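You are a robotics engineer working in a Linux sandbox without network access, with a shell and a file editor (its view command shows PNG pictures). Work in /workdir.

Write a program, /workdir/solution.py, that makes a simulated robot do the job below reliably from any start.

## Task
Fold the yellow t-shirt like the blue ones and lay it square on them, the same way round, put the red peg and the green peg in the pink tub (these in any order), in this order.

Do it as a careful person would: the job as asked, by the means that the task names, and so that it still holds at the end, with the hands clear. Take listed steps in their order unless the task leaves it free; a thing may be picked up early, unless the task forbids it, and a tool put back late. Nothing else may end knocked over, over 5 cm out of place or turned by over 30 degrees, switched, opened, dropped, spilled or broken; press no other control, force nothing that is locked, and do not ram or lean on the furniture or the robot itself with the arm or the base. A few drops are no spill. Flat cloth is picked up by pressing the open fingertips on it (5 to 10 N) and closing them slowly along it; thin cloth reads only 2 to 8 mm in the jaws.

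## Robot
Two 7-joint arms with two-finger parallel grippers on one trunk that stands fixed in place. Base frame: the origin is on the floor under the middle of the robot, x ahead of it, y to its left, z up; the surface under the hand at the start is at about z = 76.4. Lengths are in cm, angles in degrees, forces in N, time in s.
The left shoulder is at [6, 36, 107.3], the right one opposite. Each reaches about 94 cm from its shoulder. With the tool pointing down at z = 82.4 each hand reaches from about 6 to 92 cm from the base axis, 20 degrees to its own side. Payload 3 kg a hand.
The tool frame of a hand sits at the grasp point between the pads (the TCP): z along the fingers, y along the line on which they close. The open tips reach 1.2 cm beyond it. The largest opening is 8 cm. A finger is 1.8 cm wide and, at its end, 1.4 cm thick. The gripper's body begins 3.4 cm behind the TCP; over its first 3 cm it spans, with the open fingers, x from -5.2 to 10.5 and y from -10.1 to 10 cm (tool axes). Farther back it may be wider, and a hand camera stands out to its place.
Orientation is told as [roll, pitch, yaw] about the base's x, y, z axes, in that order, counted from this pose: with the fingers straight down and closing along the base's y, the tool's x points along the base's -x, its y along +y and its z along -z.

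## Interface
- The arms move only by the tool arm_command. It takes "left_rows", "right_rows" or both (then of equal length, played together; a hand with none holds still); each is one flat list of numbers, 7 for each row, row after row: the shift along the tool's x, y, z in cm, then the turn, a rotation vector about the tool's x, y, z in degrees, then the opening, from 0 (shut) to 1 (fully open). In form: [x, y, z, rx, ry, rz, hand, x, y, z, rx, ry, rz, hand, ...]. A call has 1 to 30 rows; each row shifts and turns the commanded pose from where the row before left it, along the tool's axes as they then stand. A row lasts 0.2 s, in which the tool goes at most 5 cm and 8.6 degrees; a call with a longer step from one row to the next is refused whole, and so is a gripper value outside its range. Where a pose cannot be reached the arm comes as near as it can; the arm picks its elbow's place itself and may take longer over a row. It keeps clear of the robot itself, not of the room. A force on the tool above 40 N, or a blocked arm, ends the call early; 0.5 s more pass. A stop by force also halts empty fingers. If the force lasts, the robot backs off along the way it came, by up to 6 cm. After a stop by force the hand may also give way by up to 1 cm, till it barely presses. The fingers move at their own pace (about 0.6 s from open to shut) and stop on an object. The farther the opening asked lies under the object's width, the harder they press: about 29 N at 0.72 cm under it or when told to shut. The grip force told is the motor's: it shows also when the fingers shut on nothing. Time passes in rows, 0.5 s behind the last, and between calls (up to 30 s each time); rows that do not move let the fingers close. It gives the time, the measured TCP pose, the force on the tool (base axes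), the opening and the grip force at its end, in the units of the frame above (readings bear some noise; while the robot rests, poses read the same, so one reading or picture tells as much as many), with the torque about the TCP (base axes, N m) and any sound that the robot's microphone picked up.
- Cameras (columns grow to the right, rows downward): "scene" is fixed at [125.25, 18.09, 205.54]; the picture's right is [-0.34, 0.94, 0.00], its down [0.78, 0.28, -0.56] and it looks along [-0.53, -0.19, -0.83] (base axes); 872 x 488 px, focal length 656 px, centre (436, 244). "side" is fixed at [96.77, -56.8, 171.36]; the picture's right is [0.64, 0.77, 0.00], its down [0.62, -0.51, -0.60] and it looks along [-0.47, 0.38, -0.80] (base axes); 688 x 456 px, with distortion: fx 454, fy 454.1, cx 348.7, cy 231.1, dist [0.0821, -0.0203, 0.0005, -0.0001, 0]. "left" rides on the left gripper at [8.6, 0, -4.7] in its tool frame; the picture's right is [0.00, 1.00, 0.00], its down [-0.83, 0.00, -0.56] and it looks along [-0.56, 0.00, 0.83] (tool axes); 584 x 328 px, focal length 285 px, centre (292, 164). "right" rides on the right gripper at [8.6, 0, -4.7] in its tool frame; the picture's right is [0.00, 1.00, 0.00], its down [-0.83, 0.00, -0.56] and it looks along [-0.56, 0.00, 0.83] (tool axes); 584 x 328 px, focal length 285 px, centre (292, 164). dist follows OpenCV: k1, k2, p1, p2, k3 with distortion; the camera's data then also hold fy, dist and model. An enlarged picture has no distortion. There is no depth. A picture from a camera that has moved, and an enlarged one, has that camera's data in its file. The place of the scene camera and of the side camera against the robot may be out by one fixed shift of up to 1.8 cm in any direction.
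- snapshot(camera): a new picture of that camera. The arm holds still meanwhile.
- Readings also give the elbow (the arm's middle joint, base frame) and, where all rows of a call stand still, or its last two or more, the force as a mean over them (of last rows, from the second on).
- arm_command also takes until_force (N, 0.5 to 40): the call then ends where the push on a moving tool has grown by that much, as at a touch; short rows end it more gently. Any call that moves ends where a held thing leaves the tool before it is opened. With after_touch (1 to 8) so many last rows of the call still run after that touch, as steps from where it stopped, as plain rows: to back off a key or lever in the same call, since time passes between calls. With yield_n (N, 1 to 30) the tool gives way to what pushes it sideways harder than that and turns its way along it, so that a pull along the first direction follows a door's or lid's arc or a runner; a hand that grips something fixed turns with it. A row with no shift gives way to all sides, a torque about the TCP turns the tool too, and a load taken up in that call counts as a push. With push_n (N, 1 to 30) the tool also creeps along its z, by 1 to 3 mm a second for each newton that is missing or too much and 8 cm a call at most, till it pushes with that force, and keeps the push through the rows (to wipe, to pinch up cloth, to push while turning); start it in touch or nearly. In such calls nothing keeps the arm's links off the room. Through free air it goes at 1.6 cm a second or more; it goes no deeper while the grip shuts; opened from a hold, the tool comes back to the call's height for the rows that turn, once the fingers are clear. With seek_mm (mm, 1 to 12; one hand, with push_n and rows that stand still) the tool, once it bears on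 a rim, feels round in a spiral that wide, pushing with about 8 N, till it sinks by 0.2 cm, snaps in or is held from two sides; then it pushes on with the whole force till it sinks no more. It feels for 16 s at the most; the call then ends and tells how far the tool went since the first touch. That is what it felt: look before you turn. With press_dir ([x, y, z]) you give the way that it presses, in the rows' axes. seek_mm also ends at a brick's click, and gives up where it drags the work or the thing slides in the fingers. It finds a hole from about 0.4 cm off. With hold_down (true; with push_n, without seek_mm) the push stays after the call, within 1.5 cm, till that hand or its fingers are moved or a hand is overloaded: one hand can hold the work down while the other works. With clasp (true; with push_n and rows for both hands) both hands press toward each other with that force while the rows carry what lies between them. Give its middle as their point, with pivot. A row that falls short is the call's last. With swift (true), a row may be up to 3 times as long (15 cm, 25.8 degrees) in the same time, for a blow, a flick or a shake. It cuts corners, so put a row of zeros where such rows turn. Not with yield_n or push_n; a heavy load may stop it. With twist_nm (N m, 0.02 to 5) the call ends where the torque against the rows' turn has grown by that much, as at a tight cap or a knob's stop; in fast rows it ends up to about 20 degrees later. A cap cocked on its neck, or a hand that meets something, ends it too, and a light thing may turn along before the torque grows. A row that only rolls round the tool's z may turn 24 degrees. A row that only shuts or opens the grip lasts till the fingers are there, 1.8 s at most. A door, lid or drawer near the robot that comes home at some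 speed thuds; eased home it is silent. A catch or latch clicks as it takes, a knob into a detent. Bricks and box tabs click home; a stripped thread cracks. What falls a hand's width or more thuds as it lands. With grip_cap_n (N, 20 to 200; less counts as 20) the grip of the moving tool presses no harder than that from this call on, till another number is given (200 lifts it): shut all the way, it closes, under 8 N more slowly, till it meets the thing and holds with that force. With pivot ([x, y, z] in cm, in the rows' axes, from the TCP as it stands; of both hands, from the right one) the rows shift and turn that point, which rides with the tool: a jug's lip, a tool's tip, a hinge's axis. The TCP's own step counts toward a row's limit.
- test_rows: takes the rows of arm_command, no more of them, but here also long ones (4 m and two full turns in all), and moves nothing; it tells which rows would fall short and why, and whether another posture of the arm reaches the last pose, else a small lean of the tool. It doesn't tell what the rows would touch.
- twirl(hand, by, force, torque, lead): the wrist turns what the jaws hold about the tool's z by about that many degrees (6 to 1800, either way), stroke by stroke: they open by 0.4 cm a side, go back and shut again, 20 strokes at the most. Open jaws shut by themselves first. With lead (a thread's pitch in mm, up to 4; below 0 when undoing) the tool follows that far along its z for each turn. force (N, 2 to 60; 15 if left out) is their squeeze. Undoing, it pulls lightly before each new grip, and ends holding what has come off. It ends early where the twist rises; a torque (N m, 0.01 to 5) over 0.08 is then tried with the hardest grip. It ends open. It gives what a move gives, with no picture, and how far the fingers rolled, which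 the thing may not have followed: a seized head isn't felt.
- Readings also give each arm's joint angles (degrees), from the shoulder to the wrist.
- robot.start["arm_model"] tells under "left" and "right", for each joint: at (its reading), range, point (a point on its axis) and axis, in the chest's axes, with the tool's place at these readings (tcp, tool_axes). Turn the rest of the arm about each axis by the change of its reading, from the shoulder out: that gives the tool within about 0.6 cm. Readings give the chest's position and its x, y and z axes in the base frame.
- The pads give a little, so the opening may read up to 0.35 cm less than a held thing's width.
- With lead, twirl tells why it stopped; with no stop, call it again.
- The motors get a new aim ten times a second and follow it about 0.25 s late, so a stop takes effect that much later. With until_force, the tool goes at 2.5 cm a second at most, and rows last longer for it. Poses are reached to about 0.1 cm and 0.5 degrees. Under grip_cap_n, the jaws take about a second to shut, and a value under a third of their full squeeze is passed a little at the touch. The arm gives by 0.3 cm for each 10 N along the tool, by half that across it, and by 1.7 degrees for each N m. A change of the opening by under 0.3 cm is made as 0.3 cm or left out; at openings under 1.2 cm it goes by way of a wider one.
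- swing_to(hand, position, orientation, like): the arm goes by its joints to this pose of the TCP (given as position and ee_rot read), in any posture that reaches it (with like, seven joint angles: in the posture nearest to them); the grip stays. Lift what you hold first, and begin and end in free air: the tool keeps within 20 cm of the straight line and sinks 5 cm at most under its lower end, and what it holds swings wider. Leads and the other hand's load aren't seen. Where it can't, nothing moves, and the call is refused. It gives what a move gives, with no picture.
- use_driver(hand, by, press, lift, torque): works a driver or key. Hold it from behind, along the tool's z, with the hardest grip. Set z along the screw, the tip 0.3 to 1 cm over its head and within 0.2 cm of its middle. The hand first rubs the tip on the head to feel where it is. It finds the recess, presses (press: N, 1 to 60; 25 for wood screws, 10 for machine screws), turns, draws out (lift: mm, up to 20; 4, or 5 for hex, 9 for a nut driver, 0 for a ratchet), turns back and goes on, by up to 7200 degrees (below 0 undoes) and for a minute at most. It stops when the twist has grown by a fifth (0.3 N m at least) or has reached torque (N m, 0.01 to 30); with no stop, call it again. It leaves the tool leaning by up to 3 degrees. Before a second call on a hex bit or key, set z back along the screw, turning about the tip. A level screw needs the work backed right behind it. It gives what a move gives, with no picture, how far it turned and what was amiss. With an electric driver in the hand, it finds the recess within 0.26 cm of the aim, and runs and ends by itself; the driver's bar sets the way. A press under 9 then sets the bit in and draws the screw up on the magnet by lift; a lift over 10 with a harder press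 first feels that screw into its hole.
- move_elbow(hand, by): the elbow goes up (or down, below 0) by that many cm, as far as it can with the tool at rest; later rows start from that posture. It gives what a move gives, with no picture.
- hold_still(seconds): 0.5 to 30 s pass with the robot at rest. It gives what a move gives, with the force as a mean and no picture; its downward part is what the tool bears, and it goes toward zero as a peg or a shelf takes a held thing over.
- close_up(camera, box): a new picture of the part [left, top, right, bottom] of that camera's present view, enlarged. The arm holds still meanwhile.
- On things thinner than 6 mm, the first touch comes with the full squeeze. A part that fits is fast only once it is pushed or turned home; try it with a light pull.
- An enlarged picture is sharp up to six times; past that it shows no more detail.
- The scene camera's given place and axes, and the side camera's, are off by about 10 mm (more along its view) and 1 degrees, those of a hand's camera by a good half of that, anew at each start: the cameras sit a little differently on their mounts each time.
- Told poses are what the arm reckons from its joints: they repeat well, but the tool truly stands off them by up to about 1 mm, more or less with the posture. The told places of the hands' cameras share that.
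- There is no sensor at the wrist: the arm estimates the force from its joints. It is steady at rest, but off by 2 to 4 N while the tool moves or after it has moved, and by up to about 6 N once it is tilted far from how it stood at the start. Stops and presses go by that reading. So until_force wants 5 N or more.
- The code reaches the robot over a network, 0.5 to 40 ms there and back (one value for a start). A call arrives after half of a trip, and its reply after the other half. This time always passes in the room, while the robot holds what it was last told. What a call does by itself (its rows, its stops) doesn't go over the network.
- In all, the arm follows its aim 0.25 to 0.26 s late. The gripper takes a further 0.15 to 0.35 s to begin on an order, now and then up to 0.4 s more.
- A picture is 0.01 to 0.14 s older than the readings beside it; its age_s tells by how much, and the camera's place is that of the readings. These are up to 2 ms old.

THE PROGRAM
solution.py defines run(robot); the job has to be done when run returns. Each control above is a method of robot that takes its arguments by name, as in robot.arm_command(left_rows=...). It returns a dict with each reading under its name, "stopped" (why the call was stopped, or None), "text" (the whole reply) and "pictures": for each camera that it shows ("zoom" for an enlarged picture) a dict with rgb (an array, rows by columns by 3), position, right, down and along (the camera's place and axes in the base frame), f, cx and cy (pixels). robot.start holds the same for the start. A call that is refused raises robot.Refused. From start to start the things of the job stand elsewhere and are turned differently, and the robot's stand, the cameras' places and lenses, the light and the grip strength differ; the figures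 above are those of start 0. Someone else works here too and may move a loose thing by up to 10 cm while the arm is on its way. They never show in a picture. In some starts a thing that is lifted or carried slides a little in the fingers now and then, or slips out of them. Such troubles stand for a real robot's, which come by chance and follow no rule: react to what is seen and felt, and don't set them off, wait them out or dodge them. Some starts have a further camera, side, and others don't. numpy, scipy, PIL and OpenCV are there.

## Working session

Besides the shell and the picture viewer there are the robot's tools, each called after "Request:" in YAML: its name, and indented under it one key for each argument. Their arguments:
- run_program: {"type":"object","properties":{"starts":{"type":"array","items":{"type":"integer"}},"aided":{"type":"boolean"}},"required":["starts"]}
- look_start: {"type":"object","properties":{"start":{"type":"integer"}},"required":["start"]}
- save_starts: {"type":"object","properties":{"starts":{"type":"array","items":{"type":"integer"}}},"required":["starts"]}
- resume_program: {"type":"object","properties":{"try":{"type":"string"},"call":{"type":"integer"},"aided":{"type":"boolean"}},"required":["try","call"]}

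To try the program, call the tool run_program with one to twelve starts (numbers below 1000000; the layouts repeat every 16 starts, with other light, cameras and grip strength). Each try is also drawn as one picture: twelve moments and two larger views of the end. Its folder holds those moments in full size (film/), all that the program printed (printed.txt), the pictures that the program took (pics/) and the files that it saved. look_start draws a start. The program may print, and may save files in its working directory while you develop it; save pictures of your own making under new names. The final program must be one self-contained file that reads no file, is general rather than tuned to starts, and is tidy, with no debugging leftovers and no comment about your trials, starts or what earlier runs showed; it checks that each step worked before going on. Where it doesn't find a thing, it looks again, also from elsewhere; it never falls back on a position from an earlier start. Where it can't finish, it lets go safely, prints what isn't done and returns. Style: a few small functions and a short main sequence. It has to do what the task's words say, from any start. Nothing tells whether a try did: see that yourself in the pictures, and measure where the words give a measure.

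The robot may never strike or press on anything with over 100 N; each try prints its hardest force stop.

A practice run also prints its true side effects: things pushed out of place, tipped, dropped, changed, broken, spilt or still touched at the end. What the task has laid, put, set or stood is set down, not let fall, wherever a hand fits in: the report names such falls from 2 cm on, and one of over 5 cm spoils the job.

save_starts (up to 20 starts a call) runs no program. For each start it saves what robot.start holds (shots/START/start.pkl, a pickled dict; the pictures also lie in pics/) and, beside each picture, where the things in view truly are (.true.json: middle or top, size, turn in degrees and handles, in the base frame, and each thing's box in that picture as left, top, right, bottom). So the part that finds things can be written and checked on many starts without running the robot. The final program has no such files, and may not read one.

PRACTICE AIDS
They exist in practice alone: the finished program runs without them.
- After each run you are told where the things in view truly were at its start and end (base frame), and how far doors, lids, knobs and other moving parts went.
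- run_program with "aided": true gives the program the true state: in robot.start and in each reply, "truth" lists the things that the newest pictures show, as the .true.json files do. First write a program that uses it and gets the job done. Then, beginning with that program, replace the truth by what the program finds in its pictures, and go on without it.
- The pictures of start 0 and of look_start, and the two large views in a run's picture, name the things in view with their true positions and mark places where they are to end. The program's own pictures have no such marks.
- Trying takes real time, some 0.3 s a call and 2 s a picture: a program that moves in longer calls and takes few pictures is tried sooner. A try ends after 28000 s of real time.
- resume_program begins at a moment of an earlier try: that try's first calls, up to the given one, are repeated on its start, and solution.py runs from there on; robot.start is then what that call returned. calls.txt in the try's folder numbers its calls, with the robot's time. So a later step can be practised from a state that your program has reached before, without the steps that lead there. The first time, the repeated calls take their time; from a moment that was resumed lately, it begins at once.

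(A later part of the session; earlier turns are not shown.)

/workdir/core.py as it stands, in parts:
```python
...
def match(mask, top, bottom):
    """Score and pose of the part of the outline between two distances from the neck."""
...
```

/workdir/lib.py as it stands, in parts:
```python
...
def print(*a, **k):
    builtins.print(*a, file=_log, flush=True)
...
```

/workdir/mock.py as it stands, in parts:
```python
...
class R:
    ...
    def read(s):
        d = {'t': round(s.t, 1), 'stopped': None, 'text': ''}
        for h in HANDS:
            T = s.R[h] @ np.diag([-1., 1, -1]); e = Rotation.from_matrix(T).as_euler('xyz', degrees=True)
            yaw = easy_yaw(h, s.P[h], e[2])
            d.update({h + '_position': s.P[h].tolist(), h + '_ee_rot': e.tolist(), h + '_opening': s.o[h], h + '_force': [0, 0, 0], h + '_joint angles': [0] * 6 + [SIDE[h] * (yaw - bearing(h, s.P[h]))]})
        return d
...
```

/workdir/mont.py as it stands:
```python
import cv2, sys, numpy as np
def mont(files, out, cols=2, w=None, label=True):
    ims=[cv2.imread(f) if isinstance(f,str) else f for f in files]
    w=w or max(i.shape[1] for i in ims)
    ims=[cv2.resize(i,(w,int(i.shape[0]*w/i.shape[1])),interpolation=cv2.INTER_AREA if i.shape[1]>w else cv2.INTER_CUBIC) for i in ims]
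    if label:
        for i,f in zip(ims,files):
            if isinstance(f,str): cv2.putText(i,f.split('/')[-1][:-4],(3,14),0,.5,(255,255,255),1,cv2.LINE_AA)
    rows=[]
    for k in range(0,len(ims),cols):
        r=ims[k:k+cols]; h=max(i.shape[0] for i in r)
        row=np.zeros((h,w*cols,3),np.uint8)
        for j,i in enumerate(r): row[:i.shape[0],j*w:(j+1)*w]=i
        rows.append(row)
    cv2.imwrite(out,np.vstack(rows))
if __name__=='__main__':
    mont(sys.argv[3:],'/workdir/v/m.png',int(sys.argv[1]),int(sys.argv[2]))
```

```bash
cd /workdir && cat src/c_shirt.py
```

```text
# ---------------------------------------------------------------- the shirt's shape
# Shirt coordinates are (across from the middle, down from the neck). A lie is
# (x, y, heading of the collar, side), where side tells which half counts as positive across.

HALF = np.array([(0, 1.6), (2.7, 1.3), (5.2, 0.1), (14.1, 4), (25.1, 9.7), (20.3, 17.9), (16.1, 17.2), (16, 42.7), (0, 42.7)])
OUTLINE = np.vstack([HALF, HALF[-2:0:-1] * (-1, 1)])
RIM = np.vstack([np.linspace(a, b, int(norm(b - a)), endpoint=False) for a, b in zip(OUTLINE, np.roll(OUTLINE, -1, 0))])
PRINT = (0, 16)
SIDE_FOLD = 9.0
CROSS_FOLD = 22.3
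BITE, DEEP_BITE = 3.4, 4.5


def shirt_axes(lie):
    return np.array([lie[3] * toward(lie[2] + 90), -toward(lie[2])])


def placed(points, lie):
    return lie[:2] + np.asarray(points, float) @ shirt_axes(lie)


def local(points, lie):
    return (points - lie[:2]) @ shirt_axes(lie).T


def side_kernel(side, step, reach):
    """Weights that reward cloth just inside, and bare table just outside, the outline of one side."""
    down, across = step * np.mgrid[-reach:reach + 1, -reach:reach + 1]
    shape = np.zeros(down.shape, np.uint8)
    cv2.fillPoly(shape, [np.round(((OUTLINE - (0, 20)) / step + reach) * 16).astype(np.int32)], 1, shift=4)
    inside = step * (ndimage.distance_transform_edt(shape) - ndimage.distance_transform_edt(1 - shape))
    weights = np.select([inside > 2.5, inside > 0, inside > -2.5], [0.15, 1, -1]) * (down < 14) * (side * across < 6)
    return (weights / np.where(weights > 0, weights[weights > 0].sum(), -weights[weights < 0].sum())).astype(np.float32)


def match_side(mask, side):
    """Score and lie of the best fit of collar, shoulder, sleeve and seam of one side."""
    corner = np.maximum(np.argwhere(mask).min(0) - 40, 0)
    end = np.argwhere(mask).max(0) + 40
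    small = mask[corner[0]:end[0]:2, corner[1]:end[1]:2].astype(np.float32)
    kernel, fits = side_kernel(side, 2 * CELL, 64), []
    for angle in range(0, 360, 4):
        turned = cv2.warpAffine(kernel, cv2.getRotationMatrix2D((64, 64), angle + 180, 1), kernel.shape)
        _, score, _, best = cv2.minMaxLoc(cv2.filter2D(small, -1, turned, borderType=cv2.BORDER_CONSTANT))
        neck = ORIGIN + CELL * (corner + 2 * np.array(best[::-1])) + 20 * toward(angle)
        fits.append((score, *neck, angle))
    score, *start = max(fits)
    field, rim = depth(mask), RIM[RIM[:, 0] > -5]
    best = least_squares(lambda s: sample(field, placed(rim, np.append(s, side))), start, loss="cauchy", f_scale=0.7, diff_step=1e-4)
    return score, np.append(best.x, side)


class Shirt:
    """One look at the shirt."""

    def __init__(self, arms, guess, on_pile=False):
        self.rgb, self.mask = find(arms, "yellow t-shirt", yellow, guess, *((45, PILE_HEIGHT + 1) if on_pile else ()))
        self.field, self.centre = depth(self.mask), centre(self.mask)

    def sides(self):
        """Scores and lies of both sides, the better first; the side nearer the robot is favoured."""
        fits = [match_side(self.mask, side) for side in (1, -1)]
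        dev.log("   sides", [(round(s, 2), lie.round(1).tolist(), round(float(self.misfit(lie)), 1), self.print_offset(lie).round(1).tolist()) for s, lie in fits])  # dev
        return sorted(fits, key=lambda fit: 0.04 * shirt_axes(fit[1])[0, 0] - fit[0])

    def misfit(self, lie):
        """How far neck, shoulder, seam and hem of this side are from lying flat."""
        rim = RIM[(RIM[:, 0] > -4) & (RIM[:, 0] < 16.4) & ((RIM[:, 1] < 6) | (RIM[:, 1] > 22))]
        return np.sort(abs(sample(self.field, placed(rim, lie))))[-4]

    def print_offset(self, lie):
        """How far the print on the chest is from its place, across and down; far off if it does not show."""
        ring = largest(coloured(self.rgb, 8, 14, 0.5) & self.mask, 3)
        if not ring.any():
            return np.full(2, 99.0)
        return local(np.array(cv2.minEnclosingCircle(GRID[ring].astype(np.float32))[0]), lie) - PRINT

    def edges(self, lie, downs):
        """The left and the right edge, as distances across, at so many cm down from the neck."""
        across, down = local(GRID[self.mask], lie).T
        return np.array([(across[row].max(initial=-99), across[row].min(initial=99)) for row in (abs(down - d) < 1 for d in downs)])

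    def strip_lie(self, collar):
        """The lie of the shirt as a long strip whose collar points roughly that way."""
        points = GRID[self.mask] - self.centre
        collar += wrap(heading(np.linalg.eigh(points.T @ points)[1][:, 1]) - collar, 180)
        return np.array([*(self.centre + (points @ toward(collar)).max() * toward(collar)), collar, 1])

    def tips(self):
        hull = cv2.convexHull(GRID[self.mask].astype(np.float32))
        return cv2.approxPolyDP(hull, 1.5, True)[:, 0].astype(float)

    def free_tip(self, origin):
        """The tip that is both far from the origin and sharp."""
        points = GRID[self.mask]
        return max(self.tips(), key=lambda tip: norm(tip - origin) - 0.25 * CELL ** 2 * np.sum(norm(points - tip, axis=1) < 6))

    def pinch_point(self, target, yaw, bite=BITE):
        """The point nearest the target at which both fingertips come down on cloth."""
        points, jaw = GRID[self.mask][::2], (bite / 2 + 0.5) * toward(yaw + 90)
        room = np.min([sample(self.field, points + jaw), sample(self.field, points - jaw), sample(self.field, points) - 1.3], axis=0)
        return points[np.argmin(norm(points - target, axis=1) + 3 * np.maximum(0, 0.4 - room))]


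# ---------------------------------------------------------------- handling cloth

def pinch(arms, spots, bite):
    """Press the open fingertips on the cloth and close them slowly along it."""
    for closing in (7, 11):
        gaps = [bite] * 9 + [*np.linspace(bite, 0, closing + 1)]
        if not arms.send({hand: [[0, 0, 0.02 * (gap < bite), 0, 0, 0, gap / 8] for gap in gaps] for hand in spots}, push_n=8):
            arms.jaws(spots, 0)
        spots = {hand: p for hand, p in spots.items() if not 0.1 <= arms.opening(hand) < 2.5}
        if not spots:
            return
        dev.log("   PINCH MISSED", list(spots))  # dev
        bite += 1
        over = {hand: drawn_back(p, 1.5) for hand, p in spots.items()}
        arms.follow([over, {**over, "grip": bite}])
    raise Trouble("a pinch took no cloth")


def move_cloth(arms, room, choices, steps, bite):
    """Pinch the cloth, carry it along the first workable choice of paths and let go; tells whether there was one."""
    paths = next(filter(None, (choose(arms, room, options) for options in choices)), None)
    if paths:
        approach(arms, paths, bite)
        spots, *onward = legs_of(paths)[2:]
        pinch(arms, spots, bite)
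        arms.follow([{**leg, "step": step} for leg, step in zip(onward, steps)])
        arms.release(paths, 3.2)
        room.held = [path[-1][:2] for path in paths.values()]
    return bool(paths)


def trail(arms, room, shirt, tip):
    """Lift the shirt by one tip until it hangs free and lay it out across the lane."""
    dev.show("trail", shirt.rgb, shirt.mask, pts=[tip])  # dev
    end = np.array([max(room.near + 13, 39), room.left - 10])
    heap = np.clip(900 / (shirt.mask.sum() * CELL ** 2) - 1, 0, 1.5)

    def paths(hand):
        for turn, end_yaw in product((0, 180, 45, -45, 90, -90), (90, -90)):
            yaw = easy_yaw(hand, tip, heading(shirt.centre - tip) + turn)
            point = shirt.pinch_point(tip, yaw)
            spot = eased(hand, pose(point, room.height(point)[0] + heap + 1.5, yaw), True)
            yield route(hand, spot, [raised(spot, 30), pose(end - (0, 53), 53, end_yaw), pose(end, 3.5, end_yaw)])

    return move_cloth(arms, room, ({hand: paths(hand)} for hand in ("right", "left")), [4.8] * 3, BITE)


def hang(arms, room, points, span, profile, places, bite, lift=14, skews=(0,), aparts=((0, 0), (-8, -8), (10, 10))):
    """Pinch the shirt at a left and a right point and take it, hanging between the hands, through the profile.

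    The profile lists (ahead, slant, height, slack taken up, step) from a place: the middle and the heading of the held line.
    The hands may lean apart, by one angle for the pinch and by another in the air. Tells whether a place was in reach.
    """
    held = heading(points[0] - points[1])

    def paths(hand, middle, line):
        point = points[HANDS.index(hand)]
        first = [*np.mean(points, axis=0), 0, lift, norm(points[0] - points[1]), 0]
        rest = [[*(middle + ahead * toward(line - 90)), wrap(line - held) + slant, height, span + taut, 1]
                for ahead, slant, height, taut, _ in profile]
        stations = [*np.linspace(first, rest[0], 5), *rest[1:]]
        for skew, flip, (apart, in_air) in product(skews, (0, 180) if span > 25 else (0,), aparts):
            yaw = easy_yaw(hand, point, held + 180 * (hand == "left") + flip + skew)
            spot = eased(hand, pose(point, 1.5, yaw, apart * (1 - flip / 90) * toward(yaw)), True)
            onward = []
            for x, y, turn, height, width, share in stations:
                out = SIDE[hand] * toward(held + turn)
                onward.append(pose((x, y) + out * width / 2, height, yaw + turn - skew * share, -in_air * out))
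            yield route(hand, spot, onward)

    choices = ({hand: paths(hand, *place) for hand in HANDS} for place in places)
    return move_cloth(arms, room, choices, [4.8] * 4 + [step for *_, step in profile], bite)


def lay_out(arms, room, points, drop, span, bite):
    """Hold the shirt taut by two points and lay it down moving away from the robot; tells whether it could."""
    profile = [(3 - drop, 0, drop + 3, 2.5, 4.8), (-10 - drop, 0, drop + 2, 2.5, 2.5), (5 - drop, 0, drop - 7, 2.5, 3),
               (-3, 0, 4, 2.5, 3.5), (0, 0, 2.6, 0.7, 2)]
    places = [(np.array([min(max(room.near, 26) + drop + ahead, 72 + ahead), room.lane + shift]), line)
              for ahead, line, shift in product((7, 3), (90, 102, 78, 114, 66), (0, -2.5, -5))]
    places = [(middle, line) for middle, line in places if room.bare(middle + span / 2 * toward(line), 4.5)]
    return hang(arms, room, sorted(points, key=lambda point: -point[1]), span, profile, places, bite, skews=(0, 25, -25, 50, -50))


# ---------------------------------------------------------------- spreading

def hold_tips(arms, room, shirt, least):
    """Spread the shirt by the two tips farthest apart, other than those it was last held by."""
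    for a, b in sorted(combinations(shirt.tips(), 2), key=lambda pair: -norm(pair[0] - pair[1]))[:6]:
        if norm(a - b) > least and not all(any(norm(tip - old) < 9 for old in room.held) for tip in (a, b)):
            points = [shirt.pinch_point(tip, heading(a - b)) for tip in (a, b)]
            dev.show("tips", shirt.rgb, shirt.mask, pts=points)  # dev
            if lay_out(arms, room, points, 30, norm(points[0] - points[1]) - 1, BITE):
                return True
    return False


def hold_side(arms, room, shirt, lie):
    """Spread the shirt by a shoulder and the hem corner of the same side, which turns it over."""
    corner = min(shirt.tips(), key=lambda tip: norm(local(tip, lie) - (18, 46)))
    for shoulder in ((12, 5.3), (9, 4), (5.5, 2.8)):
        points = [shirt.pinch_point(target, lie[2], DEEP_BITE) for target in (placed(shoulder, lie), corner)]
        dev.show("side", shirt.rgb, shirt.mask, [placed(OUTLINE, lie)], points)  # dev
        if lay_out(arms, room, points, 25.5 + shoulder[0], max(norm(points[0] - points[1]), 30), DEEP_BITE):
            return True
    return False


def shake_out(arms, room, shirt, tip):
    """Trail the shirt by that tip, or by the nearest one in reach."""
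    if not any(trail(arms, room, shirt, other) for other in sorted(shirt.tips(), key=lambda other: norm(other - tip))):
        raise Trouble("the t-shirt is out of reach")


def lane_middle(room):
    return np.array([max(room.near, 26) + 23, room.lane])


def spread(arms, room, guess, slack):
    """Work the shirt until it lies face up, collar to the left, with its near side flat; gives that look and lie."""
    trails = 0
    for _ in range(14):
        if dev.late(): break  # dev
        shirt, guess = Shirt(arms, guess), lane_middle(room)
        if room.height(shirt.centre)[0] > 3:
            shirt = Shirt(arms, shirt.centre, on_pile=True)
        score, lie = shirt.sides()[0]
        offset = norm(shirt.print_offset(lie))
        face_up = score > 0.72 and shirt.misfit(lie) < 2.2 and offset < 7 and shirt_axes(lie)[0, 0] < 0
        if abs(shirt.centre[1] - room.lane) > 22:
            tip = min(shirt.tips(), key=lambda tip: abs(tip[1] - room.lane))
        elif face_up and lie[3] > 0 and offset < 2.2 + slack:
            return shirt, lie
        elif face_up or score > 0.65 and lie[3] < 0:
            tip = placed(HALF[4], lie)
        elif score > 0.65 and hold_side(arms, room, shirt, lie) or hold_tips(arms, room, shirt, 44 if trails < 2 else 38):
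            trails = 0
            continue
        else:
            tip = shirt.free_tip(room.held[0] if trails else shirt.centre)
        shake_out(arms, room, shirt, tip)
        trails += 1
    raise Trouble("the t-shirt would not lie flat")


# ---------------------------------------------------------------- folding

def fold_sides(arms, room, shirt, lie):
    """Hang the shirt from one fold line, lay its lower side down and the body back over it; gives place and heading."""
    points = placed([(SIDE_FOLD + 1, 4.8), (SIDE_FOLD + 1, 40.3)], lie)
    dev.show("first", shirt.rgb, shirt.mask, [placed(OUTLINE, lie)], points)  # dev
    profile = [(3.7, -4.5, 39.8, 2.5, 4.8), (-2.3, -4.5, 38.8, 2.5, 2), (20.7, -4.5, 20.8, 2.5, 2.5),
               (7, 0, 6.5, 2.5, 2), (1, 0, 3.4, 2.5, 1.5), (0, 0, 2.6, 0.7, 1.5)]
    places = [(lane_middle(room) + (ahead, shift) - SIDE_FOLD * toward(line - 90), line)
              for line, ahead, shift in product((60, 72, 84), (0, 4, -4), (0, 2, -3))]
    if not hang(arms, room, points, norm(points[0] - points[1]), profile, places, DEEP_BITE):
        raise Trouble("the side folds are out of reach")
    collar = heading(room.held[0] - room.held[1])
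    return np.mean(room.held, axis=0) + SIDE_FOLD * toward(collar - 90), collar


def find_pile(arms, room):
    """The lie that the shirt is to have on the pile."""
    _, pile = find(arms, "blue pile", blue, room.pile, 45, PILE_HEIGHT)
    room.note("pile", pile, PILE_HEIGHT + 0.3)
    room.pile, long_side, _, _ = rectangle(pile)
    facing = wrap(long_side, 90)
    dev.log("   pile", rectangle(pile))  # dev
    return np.array([*(room.pile + CROSS_FOLD / 2 * toward(facing)), facing, 1])


def check_strip(arms, guess, collar, slack):
    """Make sure that the side folds are straight and even; gives the two points at which to take the strip."""
    shirt = Shirt(arms, guess)
    lie = shirt.strip_lie(collar)
    edges = shirt.edges(lie, (6, 13, CROSS_FOLD, 31, 39))
    points = placed([(across, CROSS_FOLD) for across in edges[2] + (-2.3, 2.3)], lie)
    dev.log("   strip", lie, edges.T.round(1).tolist(), "print", shirt.print_offset(lie), "len", rectangle(shirt.mask)[2])  # dev
    dev.show("strip", shirt.rgb, shirt.mask, pts=points)  # dev
    if abs(edges - (SIDE_FOLD, -SIDE_FOLD)).max() > 1.5 + slack or norm(shirt.print_offset(lie) / (1, 2)) > 1.7 + slack:
        raise Trouble("the side folds came out crooked")
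    return points


def fold_onto_pile(arms, room, points, lie):
    """Lift the strip by its middle, so that it hangs doubled, and lay it on the pile collar first."""
    top = PILE_HEIGHT + CROSS_FOLD
    profile = [(CROSS_FOLD - 4, 0, top + 2, 0.8, 3), (CROSS_FOLD, 0, top, 0.8, 0.8),
               (2.5, 0, PILE_HEIGHT + 4.2, 0.8, 2), (0, 0, PILE_HEIGHT + 3, 0.3, 1)]
    place = (placed((0, CROSS_FOLD - 1.5), lie), lie[2] + 90)
    if not hang(arms, room, points, norm(points[0] - points[1]), profile, [place], 5.5, top + 2, aparts=((14, 22), (19, 24), (19, 30))):
        raise Trouble("the pile is out of reach")


def overhang(arms, lie, side):
    """How far the shirt reaches out from the pile's middle, seen aslant from one side so that a dangling end shows."""
    rgb = plan_view(arms.look(placed((18 * side, CROSS_FOLD / 2), lie), 45), PILE_HEIGHT + 1)
    dev.show("aslant", rgb, yellow(rgb))  # dev
    return (side * local(GRID[yellow(rgb)], lie)[:, 0]).max(initial=0)


def check_stack(arms, room, lie, slack):
    """Make sure that the shirt covers the pile squarely, collar in the middle, with nothing sticking out."""
    shirt = Shirt(arms, room.pile, on_pile=True)
    edges, down = shirt.edges(lie, range(5, 21, 2)) * (1, -1), local(GRID[shirt.mask], lie)[:, 1]
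    left, right = np.median(edges, axis=0)
    reach = np.array([overhang(arms, lie, side) for side in (1, -1)])
    uncovered = coloured(shirt.rgb, *BLUE) & (shirt.field < -2.3 - slack) & (shirt.field > -8)
    errors = [*abs(edges - PILE_WIDTH / 2).ravel(), abs(down.min()), abs(down.max() - CROSS_FOLD - 0.3), abs(left + right - PILE_WIDTH),
              *(reach - PILE_WIDTH / 2), *(reach - (left, right) + 0.5), norm((shirt.print_offset(lie) - ((left - right) / 2, 1)) / (1, 2))]
    dev.log("   stacked", edges.T.round(1).tolist(), "down", down.min().round(1), down.max().round(1), "print", shirt.print_offset(lie), "reach", reach, "blue", uncovered.sum() / 16, "worst", max(errors).round(1), np.argmax(errors))  # dev
    dev.show("stacked", shirt.rgb, shirt.mask)  # dev
    if dev.P.pop("reject", 0): errors = [9]  # dev
    if max(errors) > 1.8 + slack or blobs(uncovered, 4):
        raise Trouble("the t-shirt does not lie neatly on the pile")
    room.note("pile", shirt.mask, PILE_HEIGHT + 4)


def fold_shirt(arms, room):
    """Spread, fold and stack the shirt; where a step fails, start over, each time a little less strictly."""
    guess = lane_middle(room) - (0, 35)
    for slack in (0, 0.1, 0.2, 0.3, 0.45, 0.6, 0.8):
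        try:
            strip = fold_sides(arms, room, *spread(arms, room, guess, slack))
            goal = find_pile(arms, room)
            fold_onto_pile(arms, room, check_strip(arms, *strip, slack), goal)
            return check_stack(arms, room, goal, slack)
        except Trouble as trouble:
            dev.log("TROUBLE", trouble)  # dev
            let_go(arms, room)
            guess, room.held = lane_middle(room), []
            if dev.late(): break  # dev
    raise Trouble("the t-shirt would not fold neatly onto the pile")
```

```bash
cd /workdir && cat src/d_pegs.py dev.py build.py
```

```text
# ---------------------------------------------------------------- pegs

def peg_grasps(room, hand, mask, gap):
    """Paths to grasps across the peg whose fingers keep clear of its neighbours, the plainest first."""
    middle, angle, _, _ = rectangle(mask)
    floor = sample(room.heights["board"], middle)[0]
    options = product((0, 15, -15, 30, -30, 45, -45), (0, 12, -12, 24, -24, 34, -34), (0, 1, -1), (0, 180))
    for skew, lean, shift, flip in sorted(options, key=lambda o: abs(o[0]) + abs(o[1]) + 12 * abs(o[2])):
        yaw = easy_yaw(hand, middle, angle + flip + skew)
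        grasp = pose(middle + shift * toward(angle), floor + TIP + 0.2, yaw, lean * toward(yaw))
        fingers = [grasp[:2] + along * toward(yaw) + side * (gap / 2 + out) * toward(yaw + 90)
                   for along, out, side in product((-0.9, 0.9), (0, 1.4), (1, -1))]
        if room.height(fingers, but=("board",)).max() < 0.5:
            yield route(hand, grasp, hover=2)


def take_peg(arms, room, name):
    """Pick the peg up; gives the hand, its grasp, and the way from there to the peg's middle along its yaw."""
    place = room.pegs.get(name, room.tub)
    rgb, mask = find(arms, name, lambda rgb: peg(rgb, name, place), place, 26, 1.8)
    room.pegs[name] = centre(mask)
    room.heights.pop(name, None)
    dev.log("   peg", name, rectangle(mask)); dev.show("peg", rgb, mask)  # dev
    for gap, hand in product((4, 2.9), by_distance(room.tub)):
        paths = choose(arms, room, {hand: peg_grasps(room, hand, mask, gap)})
        if paths:
            break
    else:
        raise Trouble(f"the {name} cannot be reached")
    grasp = paths[hand][-1]
    approach(arms, paths, gap)
    arms.touch(hand, drawn_back(grasp, -1.2))
    arms.jaws([hand], 0)
    grasp = arms.pose(hand)
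    arms.follow([{hand: drawn_back(grasp, 6), "step": 2.5}])
    if not 0.7 < arms.opening(hand) < 2.6:
        raise Trouble(f"the {name} is not in the fingers")
    return hand, grasp, (rectangle(mask)[0] - grasp[:2]) @ toward(grasp[3])


def set_in_tub(arms, room, hand, grasp, offset):
    """Lower the held peg into the tub until it touches, across a peg that already lies there; else put it back."""
    slope = grasp[4:] @ toward(grasp[3])

    def paths():
        for share, yaw in product((1, 0.5, 0), sorted(range(-180, 180, 10), key=lambda yaw: -abs(wrap(yaw - room.last_peg, 180)))):
            lean = share * np.clip(slope, -12, 12) * toward(yaw)
            low = eased(hand, pose(room.tub - offset * toward(yaw), TUB_FLOOR + TIP + 0.2, easy_yaw(hand, room.tub, yaw), lean), True)
            if abs(wrap(yaw - room.last_peg, 180)) > 45 or not share:
                yield [eased(hand, raised(arms.pose(hand), 13)), eased(hand, raised(low, 12)), raised(low, 8), low]

    chosen = choose(arms, room, {hand: paths()})
    if chosen:
        *way, low = chosen[hand]
        arms.follow([{hand: p} for p in way])
        arms.touch(hand, raised(low, TUB_FLOOR + TIP - 0.2))
        if arms.pose(hand)[2] < TABLE + TUB_RIM + 0.6 + abs(slope - low[4:] @ toward(low[3])) / 20:
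            arms.release([hand], arms.opening(hand) + 1)
            room.last_peg = low[3]
            return
        arms.follow([{hand: p} for p in way[::-1]])
    arms.follow([{hand: drawn_back(grasp, 6)}, {hand: drawn_back(grasp, 0.2), "step": 1.5}])
    arms.release([hand], arms.opening(hand) + 1)


def pegs_in_tub(arms, room):
    """Look into the tub; gives the names of the pegs seen in it."""
    rgb, tub = find(arms, "pink tub", pink, room.pile if room.tub is None else room.tub, 26, TUB_RIM)
    room.tub = centre(tub)
    room.note("tub", tub, TUB_RIM, 0.25)
    inside = norm(GRID - room.tub, axis=-1) < 3.8
    masks = {"red peg": coloured(rgb, 4, 11, 0.45), "green peg": rgb[..., 1] > rgb[..., 0]}
    areas = {name: (mask & inside).sum() * CELL ** 2 for name, mask in masks.items()}
    dev.log("   tub", room.tub, rectangle(tub), areas)  # dev
    dev.show("tub", rgb, tub)  # dev
    return [name for name in PEGS if areas[name] > 1]


def stow_pegs(arms, room):
    for attempt in range(10):
        stowed = pegs_in_tub(arms, room)
        left = [name for name in PEGS if name not in stowed]
        if not left:
            return
        try:
            set_in_tub(arms, room, *take_peg(arms, room, left[attempt // 3 % len(left)]))
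        except Trouble as trouble:
            dev.log("TROUBLE", trouble)  # dev
            let_go(arms, room)
    raise Trouble("a peg would not go into the tub")


# ---------------------------------------------------------------- the job

def let_go(arms, room):
    """Bring down whatever the hands hold, open them and lift them clear."""
    holding = [hand for hand in HANDS if arms.grip[hand] == 0 and arms.opening(hand) >= 0.1]
    low = {}
    for hand in holding:
        p = arms.pose(hand)
        low[hand] = drawn_back(p, -max(0, min(room.clearance(p) - 2, p[2] - TABLE - room.height(p)[0] - 3)))
    if low:
        arms.move([low])
    arms.release(HANDS, 3.2)


def run(robot):
    robot = dev.Spy(robot)  # dev
    arms, room = Arms(robot), Room()
    steps = [("finding the things", survey), ("folding the t-shirt onto the pile", fold_shirt), ("putting the pegs in the tub", stow_pegs)]
    try:
        while steps:
            if dev.late(): return  # dev
            steps[0][1](arms, room)
            steps.pop(0)
    except (Trouble, robot.Refused) as trouble:
        print(f"Not done: {', '.join(name for name, _ in steps)} ({trouble}).")
        dev.log("NOT DONE", trouble)  # dev
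        let_go(arms, room)
    arms.move([arms.rise(), {hand: parked(hand) for hand in HANDS}])
"""Practice harness: logs calls and the truth, saves debug pictures."""
import glob, os, re, time, builtins, json, cv2, numpy as np
np.set_printoptions(precision=1, suppress=True)
T0 = time.time()
LIMIT = 3900
def log(*a, **k):
    with open('log.txt', 'a') as f: builtins.print(*a, file=f)
def start_no():
    m = re.search(r'start(\d+)', os.getcwd()); return int(m.group(1)) if m else 0
def late(): return time.time() - T0 > LIMIT
count = [0]
def save(name, rgb):
    count[0] += 1; log(f'   [d{count[0]:02d}_{name}]'); cv2.imwrite(f'd{count[0]:02d}_{name}.png', np.ascontiguousarray(rgb[:, :, ::-1]))
def cell(xy): return np.round((np.asarray(xy) - (10, -110)) / .25).astype(int)
def show(name, rgb, mask=None, polys=(), pts=(), whole=False):
    im = rgb.copy()
    np.savez_compressed(f'm{count[0] + 1:02d}_{name}.npz', mask=mask)
    cv2.imwrite(f'p{count[0] + 1:02d}_{name}.png', rgb[:, :, ::-1])
    cv2.drawContours(im, cv2.findContours(mask.astype(np.uint8), 0, 1)[0], -1, (0, 255, 0), 1)
    for p in polys: cv2.polylines(im, [cell(p)[:, ::-1].astype(np.int32)], True, (0, 0, 255), 1)
    for p in pts: cv2.circle(im, tuple(int(v) for v in cell(p[:2])[::-1]), 3, (255, 0, 0), -1)
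    if not whole and mask.any():
        lo, hi = np.argwhere(mask).min(0), np.argwhere(mask).max(0); r, c = (lo + hi) // 2
        k = 2 if max(hi - lo) < 105 else 1
        im = np.pad(im, ((150, 150), (150, 150), (0, 0)))[r + 150 - 110 // k:r + 150 + 110 // k, c + 150 - 130 // k:c + 150 + 130 // k]
        im = cv2.resize(im, (260, 220), interpolation=cv2.INTER_CUBIC)
    save(name, im)
def scene(arms): arms.robot.snapshot(camera='scene')
class Late(Exception): pass
class Spy:
    def __init__(s, robot):
        s.r = robot; s.start = robot.start; s.Refused = robot.Refused; s.n = 0; s.truth = robot.start.get('truth')
    def __getattr__(s, name):
        def call(**kw):
            if os.path.exists('/workdir/STOP'): raise Late()
            r = getattr(s.r, name)(**kw); s.n += 1
            if name in ('snapshot', 'close_up'):
                s.truth = r.get('truth') or s.truth
                y = [t for t in r.get('truth') or [] if t['name'] == 'yellow t-shirt']
                log(f'#{s.n} {name} {kw}', *([y[0]['own_corners'], y[0]['neck'], y[0]['lies_open'], y[0]['top_z']] if y else []))
                if r.get('truth'): json.dump(r['truth'], open(f'truth{s.n:03d}.json', 'w'))
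            elif name == 'test_rows':
                if 'short' in r['text']: log(f'#{s.n} test', r['text'][:170].replace('\n', ' '))
            elif 't' in r:
                hs = [h for h in ('left', 'right') if h + '_rows' in kw or kw.get('hand') == h]
                log(f"#{s.n} t={r['t']} real {time.time() - T0:.0f}", *[f"{h[0]}{len(kw.get(h + '_rows', [])) // 7}: {np.array(r[h+'_position'])} {np.round(r[h+'_ee_rot'])} F{np.array(r[h+'_force'])} o{r[h+'_opening']} j{np.round(r[h+'_joint angles'][:3]).astype(int)}" for h in hs], {k: v for k, v in kw.items() if 'rows' not in k} or '', r['stopped'] or '', *[l for l in re.sub(r'(left|right) joints allow[^]]*]', '', r['text']).split('\n') if (':' not in l[:24] or 'sound' in l or 'short' in l) and l.strip() and 'joints allow' not in l])
            return r
        return call
why = []
def restore(S, robot, run):
    """Arms and Room for a resumed try."""
    import pickle, ast
    arms = S['Arms'](robot); k = start_no(); text = open(f'/workdir/runs/{run}_start{k}/log.txt').read()
    for hand, m in zip(('left', 'right'), re.findall(r'calib (\[.*?\])', text)): arms.mount[hand] = np.array(ast.literal_eval(m))
    f = f'/workdir/cache/room{k}.pkl'
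    if not os.path.exists(f):
        S['calibrate'] = lambda *a: None
        room = S['Room'](); S['survey'](arms, room); pickle.dump(room.__dict__, open(f, 'wb'))
    room = S['Room'](); room.__dict__.update(pickle.load(open(f, 'rb'))); room.held = []
    return arms, room
def zoom(arms, name, xyz, cams=('scene', 'side'), half=34):
    for cam in cams:
        if cam == 'side' and not glob.glob(f'/workdir/runs/*_start{start_no()}/pics/000_side.png'): continue
        if cam not in CAMS: CAMS[cam] = arms.robot.snapshot(camera=cam)['pictures'][cam]
        p = CAMS[cam]; r = np.array(xyz) - p['position']; z = r @ p['along']; u, v = p['cx'] + p['f'] * (r @ p['right']) / z, p['cy'] + p['f'] * (r @ p['down']) / z
        w = half * p['f'] / z; H, W = p['rgb'].shape[:2]
        u, v = np.clip(u, w, W - w), np.clip(v, .8 * w, H - .8 * w)
        im = arms.robot.close_up(camera=cam, box=[int(u - w), int(v - .8 * w), int(u + w), int(v + .8 * w)])['pictures']['zoom']['rgb']
        count[0] += 1; cv2.imwrite(f'z{count[0]:02d}_{name}_{cam}.png', im[:, :, ::-1])
CAMS = {}
P = {34: {"flip": 1}, 45: {"flip": 1}, 41: {"reject": 1}, 40: {"reject": 1}}.get(start_no(), {})
def next_params():
    q = json.load(open('/workdir/queue.json')); P.update(q.pop(0)); json.dump(q, open('/workdir/queue.json', 'w')); log('PARAMS', P)
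def watch(arms, onward, steps):
    done = 0
    for k in P['watch']:
        arms.follow([{**leg, 'step': step} for leg, step in zip(onward[done:k], steps[done:k])]); done = k
        zoom(arms, f'leg{k}', np.mean([p[:3] for p in onward[k - 1].values()], 0) - (0, 0, 8), half=24)
    return onward[done:], steps[done:]
import sys, glob, re
src = ''.join(open(f).read() for f in sorted(glob.glob('/workdir/src/[a-z]_*.py')))
if len(sys.argv) > 1 and sys.argv[1] == 'final':
    src = ''.join(l for l in src.splitlines(True) if not l.rstrip().endswith('# dev'))
    assert 'dev.' not in src
elif len(sys.argv) > 1:
    src += '\n\n' + open(sys.argv[1]).read()
open('/workdir/solution.py', 'w').write(src); compile(src, 'solution.py', 'exec'); print(len(src.splitlines()), 'lines')
```

```bash
cd /workdir && ls runs | tail -30; cat digest.py; cat sheet.py; cat big.py
```

```text
018_start3
018_start7
018_start9
019_start9
020_start9
021_start9
022_start16
022_start17
022_start18
022_start19
022_start20
022_start21
022_start23
022_start24
022_start27
022_start28
022_start29
022_start31
023_start32
023_start34
023_start35
023_start37
023_start38
023_start39
023_start40
023_start41
023_start42
023_start44
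023_start45
023_start46
import sys,glob,re
run=sys.argv[1]; verbose=len(sys.argv)>2
for d in sorted(glob.glob(f'runs/{run}_*'), key=lambda d:int(d.split('start')[1])):
    out=[]; extra=[]; real=0
    for l in open(d+'/log.txt'):
        m=re.match(r'\s+\[d\d+_(\w+)\]',l)
        if m and m[1] not in ('survey','cut','tub','aslant'): out.append(m[1])
        if 'MISSED' in l: out.append('miss')
        if l.startswith('TROUBLE'): out.append('!'+l[8:].strip()[-28:]+'!')
        if 'out of reach, appr' in l: out.append('short')
        if 'left the tool' in l and 'push_n' not in l and l.startswith('#'): out.append('SLIP')
        if 'passed its limit' in l and l.startswith('#'): out.append('F40')
        if 'UNWIND' in l: out.append('UNWIND')
        if l.startswith('   no plan'): out.append('np')
        m=re.search(r'real (\d+)',l); real=m[1] if m else real
        if l.startswith('   strip') or l.startswith('   stacked'): extra.append(re.sub(r'(\.\d)\d+',r'\1',l.split(' pile ')[0].rstrip()).replace(', ',' '))
    s=' '.join(out); s=re.sub(r'(np ?)+',lambda m:f'np{m[0].count("np")} ',s)
    print(d.split('start')[1],real,s)
    if verbose: print('\n'.join(extra))
import sys, glob, cv2, re, os, numpy as np
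from mont import mont
# sheet.py RUN width cols [starts|all] [pattern] ; drops repeats of the same look
run, w, cols = sys.argv[1], int(sys.argv[2]), int(sys.argv[3])
want = sys.argv[4].split(',') if len(sys.argv) > 4 and sys.argv[4] != 'all' else None
pat = sys.argv[5] if len(sys.argv) > 5 else '.'
ims = []
for d in sorted(glob.glob(f'/workdir/runs/{run}_*'), key=lambda d: int(re.search(r'start(\d+)', d).group(1))):
    k = re.search(r'start(\d+)', d).group(1); last = None
    if want and k not in want: continue
    for f in sorted(glob.glob(d + '/d[0-9]*.png'), key=lambda f: int(re.search(r'/d(\d+)_', f).group(1))):
        if not re.search(pat, f.split('/')[-1]): continue
        raw = os.path.getsize(d + '/p' + f.split('/')[-1][1:])
        if raw == last: ims.pop()
        last = raw
        im = cv2.imread(f); im = cv2.resize(im, (w, im.shape[0] * w // im.shape[1]), interpolation=cv2.INTER_AREA)
        t = k + ' ' + f.split('/')[-1][1:-4]
        cv2.putText(im, t, (2, 12), 0, .45, (0, 0, 0), 3, cv2.LINE_AA); cv2.putText(im, t, (2, 12), 0, .45, (255, 255, 255), 1, cv2.LINE_AA); ims.append(im)
mont(ims, '/workdir/v/m.png', cols, w)
import sys,glob,cv2,numpy as np,re
from mont import mont
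# big.py RUN cols k:n,n k:n ...  (raw plan views, 2x)
run,cols=sys.argv[1],int(sys.argv[2]); ims=[]
for a in sys.argv[3:]:
    k,ns=a.split(':')
    for n in ns.split(','):
        d=glob.glob(f'runs/{run}_start{k}')[0]
        fs=glob.glob(f'{d}/p{int(n):02d}_*.png') if n.isdigit() else sorted(glob.glob(f'{d}/p*_{n}.png'))[-1:]
        for f in fs:
            m=np.load(f.replace('/p','/m').replace('.png','.npz'))['mask']
            im=cv2.imread(f); lo,hi=np.argwhere(m).min(0),np.argwhere(m).max(0); r,c=(lo+hi)//2+150
            z=2 if max(hi-lo)>125 else 3
            im=np.pad(im,((150,150),(150,150),(0,0)))[r-168//z:r+168//z,c-204//z:c+204//z]
            im=np.clip(im*(170/np.percentile(im[...,2],60)),0,255).astype(np.uint8)
            im=cv2.resize(im,None,fx=z,fy=z,interpolation=cv2.INTER_CUBIC); cv2.putText(im,f'{k} '+f.split('/p')[-1][:-4],(3,16),0,.6,(255,255,255),2); ims.append(im)
mont(ims,'v/m.png',cols,408)
```

```bash
cd /workdir && grep -n -E "sides|\[d[0-9]+_|strip|stacked|TROUBLE|no plan" runs/023_start46/log.txt | cut -c1-260 | head -80
```

```text
3:   [d01_cut]
22:   [d02_survey]
25:   [d03_survey]
29:   sides [(0.38, [57.6, -83.5, 33.3, 1.0], 21.9, [99.0, 99.0]), (0.37, [29.8, -94.6, 190.2, -1.0], 22.0, [99.0, 99.0])]
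30:   [d04_trail]
41:   sides [(0.38, [28.5, -56.8, 274.5, 1.0], 11.7, [99.0, 99.0]), (0.4, [31.7, -47.0, 196.2, -1.0], 25.6, [99.0, 99.0])]
42:   [d05_trail]
52:   sides [(0.53, [49.5, -43.3, 345.1, 1.0], 22.8, [99.0, 99.0]), (0.57, [50.5, -38.8, 343.4, -1.0], 22.3, [99.0, 99.0])]
53:   [d06_tips]
68:   sides [(0.56, [52.9, -17.2, 119.7, 1.0], 10.7, [99.0, 99.0]), (0.54, [57.2, -52.7, 254.6, -1.0], 7.0, [99.0, 99.0])]
69:   [d07_trail]
83:   sides [(0.47, [29.9, -31.3, 177.7, 1.0], 26.1, [99.0, 99.0]), (0.5, [46.1, -28.5, 21.6, -1.0], 24.0, [99.0, 99.0])]
84:   [d08_trail]
94:   sides [(0.42, [31.5, -39.4, 164.7, 1.0], 26.7, [99.0, 99.0]), (0.44, [44.9, -40.4, 18.0, -1.0], 23.8, [99.0, 99.0])]
95:   [d09_tips]
108:   sides [(0.86, [44.0, -25.5, 135.0, 1.0], 11.3, [1.8, -0.9]), (0.56, [53.3, -60.4, 254.6, -1.0], 5.7, [6.0, 6.2])]
109:   [d10_side]
124:   sides [(0.88, [63.8, -13.9, 87.6, 1.0], 0.6, [99.0, 99.0]), (0.69, [54.1, -14.6, 95.3, -1.0], 1.4, [99.0, 99.0])]
125:   [d11_side]
136:   sides [(0.84, [64.7, -14.2, 85.1, 1.0], 0.9, [2.7, 0.4]), (0.7, [48.4, -15.8, 108.1, -1.0], 3.0, [7.2, 1.5])]
137:   [d12_trail]
148:   sides [(0.55, [30.1, -62.7, 274.9, 1.0], 10.6, [99.0, 99.0]), (0.48, [55.2, -45.2, 333.2, -1.0], 19.4, [99.0, 99.0])]
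149:   [d13_trail]
159:   [d14_cut]
162:   sides [(0.49, [20.1, -50.9, 215.0, 1.0], 19.5, [99.0, 99.0]), (0.54, [45.8, -65.4, 265.6, -1.0], 6.5, [99.0, 99.0])]
163:   [d15_tips]
174:   sides [(0.74, [46.0, -22.4, 132.5, 1.0], 11.4, [2.1, -1.8]), (0.57, [37.7, -33.3, 142.9, -1.0], 17.2, [9.0, -2.4])]
175:   [d16_side]
186:   sides [(0.85, [60.4, -14.0, 96.1, 1.0], 4.1, [99.0, 99.0]), (0.71, [46.5, -18.2, 111.5, -1.0], 4.6, [99.0, 99.0])]
187:   [d17_side]
198:   sides [(0.88, [65.5, -14.7, 85.2, 1.0], 1.9, [2.4, 1.2]), (0.72, [48.8, -16.8, 107.6, -1.0], 3.7, [7.8, 2.1])]
199:   [d18_trail]
208:TROUBLE the t-shirt would not lie flat
213:   sides [(0.48, [34.4, -62.4, 283.4, 1.0], 9.5, [99.0, 99.0]), (0.47, [48.2, -59.8, 273.1, -1.0], 6.7, [99.0, 99.0])]
214:   [d19_trail]
227:   sides [(0.52, [28.6, -40.5, 168.9, 1.0], 22.9, [99.0, 99.0]), (0.47, [56.9, -63.5, 295.2, -1.0], 10.3, [99.0, 99.0])]
228:   [d20_tips]
239:   sides [(0.82, [42.8, -25.6, 137.7, 1.0], 11.8, [99.0, 99.0]), (0.59, [64.0, -32.0, 8.4, -1.0], 13.9, [99.0, 99.0])]
240:   [d21_side]
251:   sides [(0.86, [63.0, -16.8, 98.8, 1.0], 4.5, [3.5, 2.5]), (0.7, [48.5, -17.1, 104.4, -1.0], 4.6, [8.8, 5.4])]
252:   [d22_side]
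261:TROUBLE the t-shirt would not lie flat
```

```bash
cd /workdir && cat > fo.py <<'E'
import sys,glob,re
for run in sys.argv[1:]:
  for d in sorted(glob.glob(f'runs/{run}_*'), key=lambda d:int(d.split('start')[1])):
    L=open(d+'/log.txt').read().split('\n'); last=None; prev=[]
    for i,l in enumerate(L):
        if l.startswith('   sides'): last=l
        m=re.match(r'\s+\[d(\d+)_(\w+)\]',l)
        if m and last and m[2] in('first','side','trail','tips'):
            s=eval(last[9:].replace('np.float64',''))
            a=s[0]
            if a[0]>0.72 and len(a)>3 and a[3][0]<50 and a[2]<5: print(run,d.split('start')[1],m[1],m[2],'prev',prev[-3:],a[0],'misfit',a[2],'print',a[3])
            prev.append(m[2]); last=None
        if l.startswith('   strip') : print('        ',re.sub(r'(\.\d)\d+',r'\1',l[l.index(']')+1:]).replace(', ',' '))
        if l.startswith('   stacked') : print('        ST',re.sub(r'(\.\d)\d+',r'\1',l[10:]).replace(', ',' '))
E
python3 fo.py 023
```

```text
023 32 09 first prev ['tips', 'side', 'side'] 0.89 misfit 0.5 print [1.3, 0.4]
          [[9.6 9.5 9.5 9.4 9.3] [-9.1 -9.7 -9.8 -9.6 -9.1]] print [0.1 0.6] len 43.8
        ST  [[11.5 11.6 11.4 11.3 11.0 10.8 10.4 10.0] [10.8 11.1 10.9 10.6 10.1 9.8 9.9 9.9]] down 0.5 23.2 print [0.3 1.1] reach [12.6 10.5] blue 0.0 worst 3.2 19
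023 32 21 trail prev ['tips', 'side', 'side'] 0.84 misfit 1.0 print [2.8, 0.4]
023 34 18 side prev ['trail', 'tips', 'side'] 0.91 misfit 4.4 print [1.3, 0.4]
023 34 21 trail prev ['side', 'side', 'side'] 0.83 misfit 0.8 print [3.4, -1.0]
023 35 09 first prev ['tips', 'side', 'side'] 0.88 misfit 0.5 print [1.6, -0.8]
          [[9.2 9.2 9.2 9.6 10.0] [-8.6 -9.2 -9.7 -9.4 -10.5]] print [ 0.1 -0.2] len 43.6
023 37 10 first prev ['tips', 'side', 'side'] 0.86 misfit 0.4 print [1.2, -0.1]
          [[9.3 9.2 9.4 9.0 9.4] [-8.9 -9.2 -9.3 -9.4 -9.2]] print [ 0.3 -0.2] len 43.4
        ST  [[11.5 11.8 11.8 11.6 10.9 10.5 10.0 9.4] [8.8 9.0 9.2 9.4 9.3 9.5 9.7 9.7]] down -0.2 23.4 print [0.1 0.1] reach [12.3 10. ] blue 0.0 worst 2.9 19
023 37 23 trail prev ['tips', 'side', 'side'] 0.83 misfit 0.4 print [5.2, 0.9]
023 38 09 first prev ['tips', 'side', 'side'] 0.84 misfit 0.4 print [1.9, -0.5]
          [[9.3 9.2 9.0 9.6 11.6] [-8.9 -9.5 -10.0 -10.0 -10.2]] print [ 1.6 -0.1] len 43.3
023 38 23 first prev ['tips', 'side', 'side'] 0.86 misfit 0.5 print [2.2, -0.6]
          [[10.8 11.0 10.4 10.1 10.2] [-10.3 -10.9 -11.3 -10.5 -10.0]] print [2.7 0.4] len 44.3
023 39 10 first prev ['tips', 'side', 'side'] 0.89 misfit 0.4 print [1.5, 0.2]
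          [[8.7 9.1 9.1 9.3 9.4] [-8.4 -8.9 -9.4 -9.6 -9.4]] print [ 0.3 -0.4] len 43.4
        ST  [[10.9 11.0 10.7 10.3 9.9 9.9 9.7 9.3] [9.8 9.8 10.2 10.2 10.2 10.1 9.8 9.8]] down -0.4 23.3 print [-0.  0.] reach [11.4  9.7] blue 0.0 worst 2.0 19
023 40 09 first prev ['tips', 'side', 'side'] 0.88 misfit 0.5 print [1.2, 0.2]
          [[9.3 8.8 8.8 9.0 9.1] [-8.5 -9.2 -9.2 -9.3 -9.3]] print [-0.4  0.6] len 43.8
        ST  [[10.6 10.9 10.9 10.3 9.9 9.5 9.2 9.1] [9.2 9.9 9.8 9.7 9.6 9.7 9.4 9.3]] down 0.2 23.0 print [-0.5  1.1] reach [11.1 10.2] blue 0.0 worst 1.7 19
023 40 21 side prev ['trail', 'tips', 'side'] 0.88 misfit 2.8 print [1.5, 1.4]
023 40 23 first prev ['side', 'side', 'side'] 0.87 misfit 0.7 print [1.6, 0.5]
          [[8.1 8.6 8.9 9.0 9.2] [-8.0 -8.4 -9.0 -8.9 -9.1]] print [-0.3  0.6] len 43.6
        ST  [[11.5 11.4 11.2 10.6 9.9 9.8 9.7 9.3] [9.3 9.2 9.3 9.4 9.4 9.5 8.9 9.0]] down 0.0 23.0 print [-0.6  1.1] reach [11.8  9.4] blue 0.0 worst 2.4 19
023 41 09 first prev ['tips', 'side', 'side'] 0.88 misfit 0.5 print [1.8, -0.4]
          [[8.9 8.9 9.2 9.3 9.1] [-8.4 -8.8 -9.2 -9.2 -9.5]] print [-0.4 -0.2] len 43.4
        ST  [[9.6 9.6 9.6 9.4 9.1 9.1 9.1 9.4] [10.1 10.1 10.1 10.1 10.1 9.9 9.9 9.6]] down 0.6 23.2 print [-1.1  0.3] reach [ 9.6 10.1] blue 0.0 worst 0.8 23
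023 42 12 first prev ['side', 'side', 'side'] 0.9 misfit 0.6 print [1.4, -0.1]
          [[8.8 9.1 9.2 9.0 8.9] [-8.7 -9.3 -9.4 -9.1 -9.3]] print [ 0.5 -0.3] len 42.9
        ST  [[9.7 10.3 10.3 10.0 9.8 9.7 9.6 9.6] [8.9 9.1 9.2 9.1 9.0 8.9 9.2 9.2]] down 0.5 23.0 print [0.5 0.1] reach [10.8  9.1] blue 0.0 worst 1.5 21
023 44 12 side prev ['trail', 'tips', 'side'] 0.81 misfit 4.6 print [1.9, 5.7]
023 44 14 first prev ['side', 'side', 'side'] 0.89 misfit 0.4 print [1.3, 1.0]
          [[9.8 9.4 9.2 9.0 8.8] [-8.9 -9.6 -9.8 -9.4 -8.7]] print [0.5 0.8] len 43.9
        ST  [[10.4 10.6 10.6 10.6 10.4 10.1 9.9 9.6] [11.1 11.4 11.4 10.6 10.6 10.4 10.1 9.6]] down 1.0 23.3 print [0.7 1.4] reach [11.1 11.4] blue 0.0 worst 2.2 18
023 45 11 first prev ['tips', 'side', 'side'] 0.85 misfit 0.6 print [1.6, -0.6]
          [[9.1 9.1 9.4 9.1 8.8] [-9.0 -9.4 -9.4 -9.1 -8.9]] print [ 0.8 -0.2] len 43.9
        ST  [[10.2 10.2 10.2 10.0 9.8 9.8 9.5 9.2] [10.0 10.5 10.5 10.2 10.2 10.0 10.0 9.8]] down 0.0 23.0 print [ 0.1 -0.2] reach [10.   9.8] blue 0.0 worst 1.2 18
023 46 12 trail prev ['tips', 'side', 'side'] 0.84 misfit 0.9 print [2.7, 0.4]
023 46 18 trail prev ['tips', 'side', 'side'] 0.88 misfit 1.9 print [2.4, 1.2]
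023 46 22 side prev ['trail', 'tips', 'side'] 0.86 misfit 4.5 print [3.5, 2.5]
```

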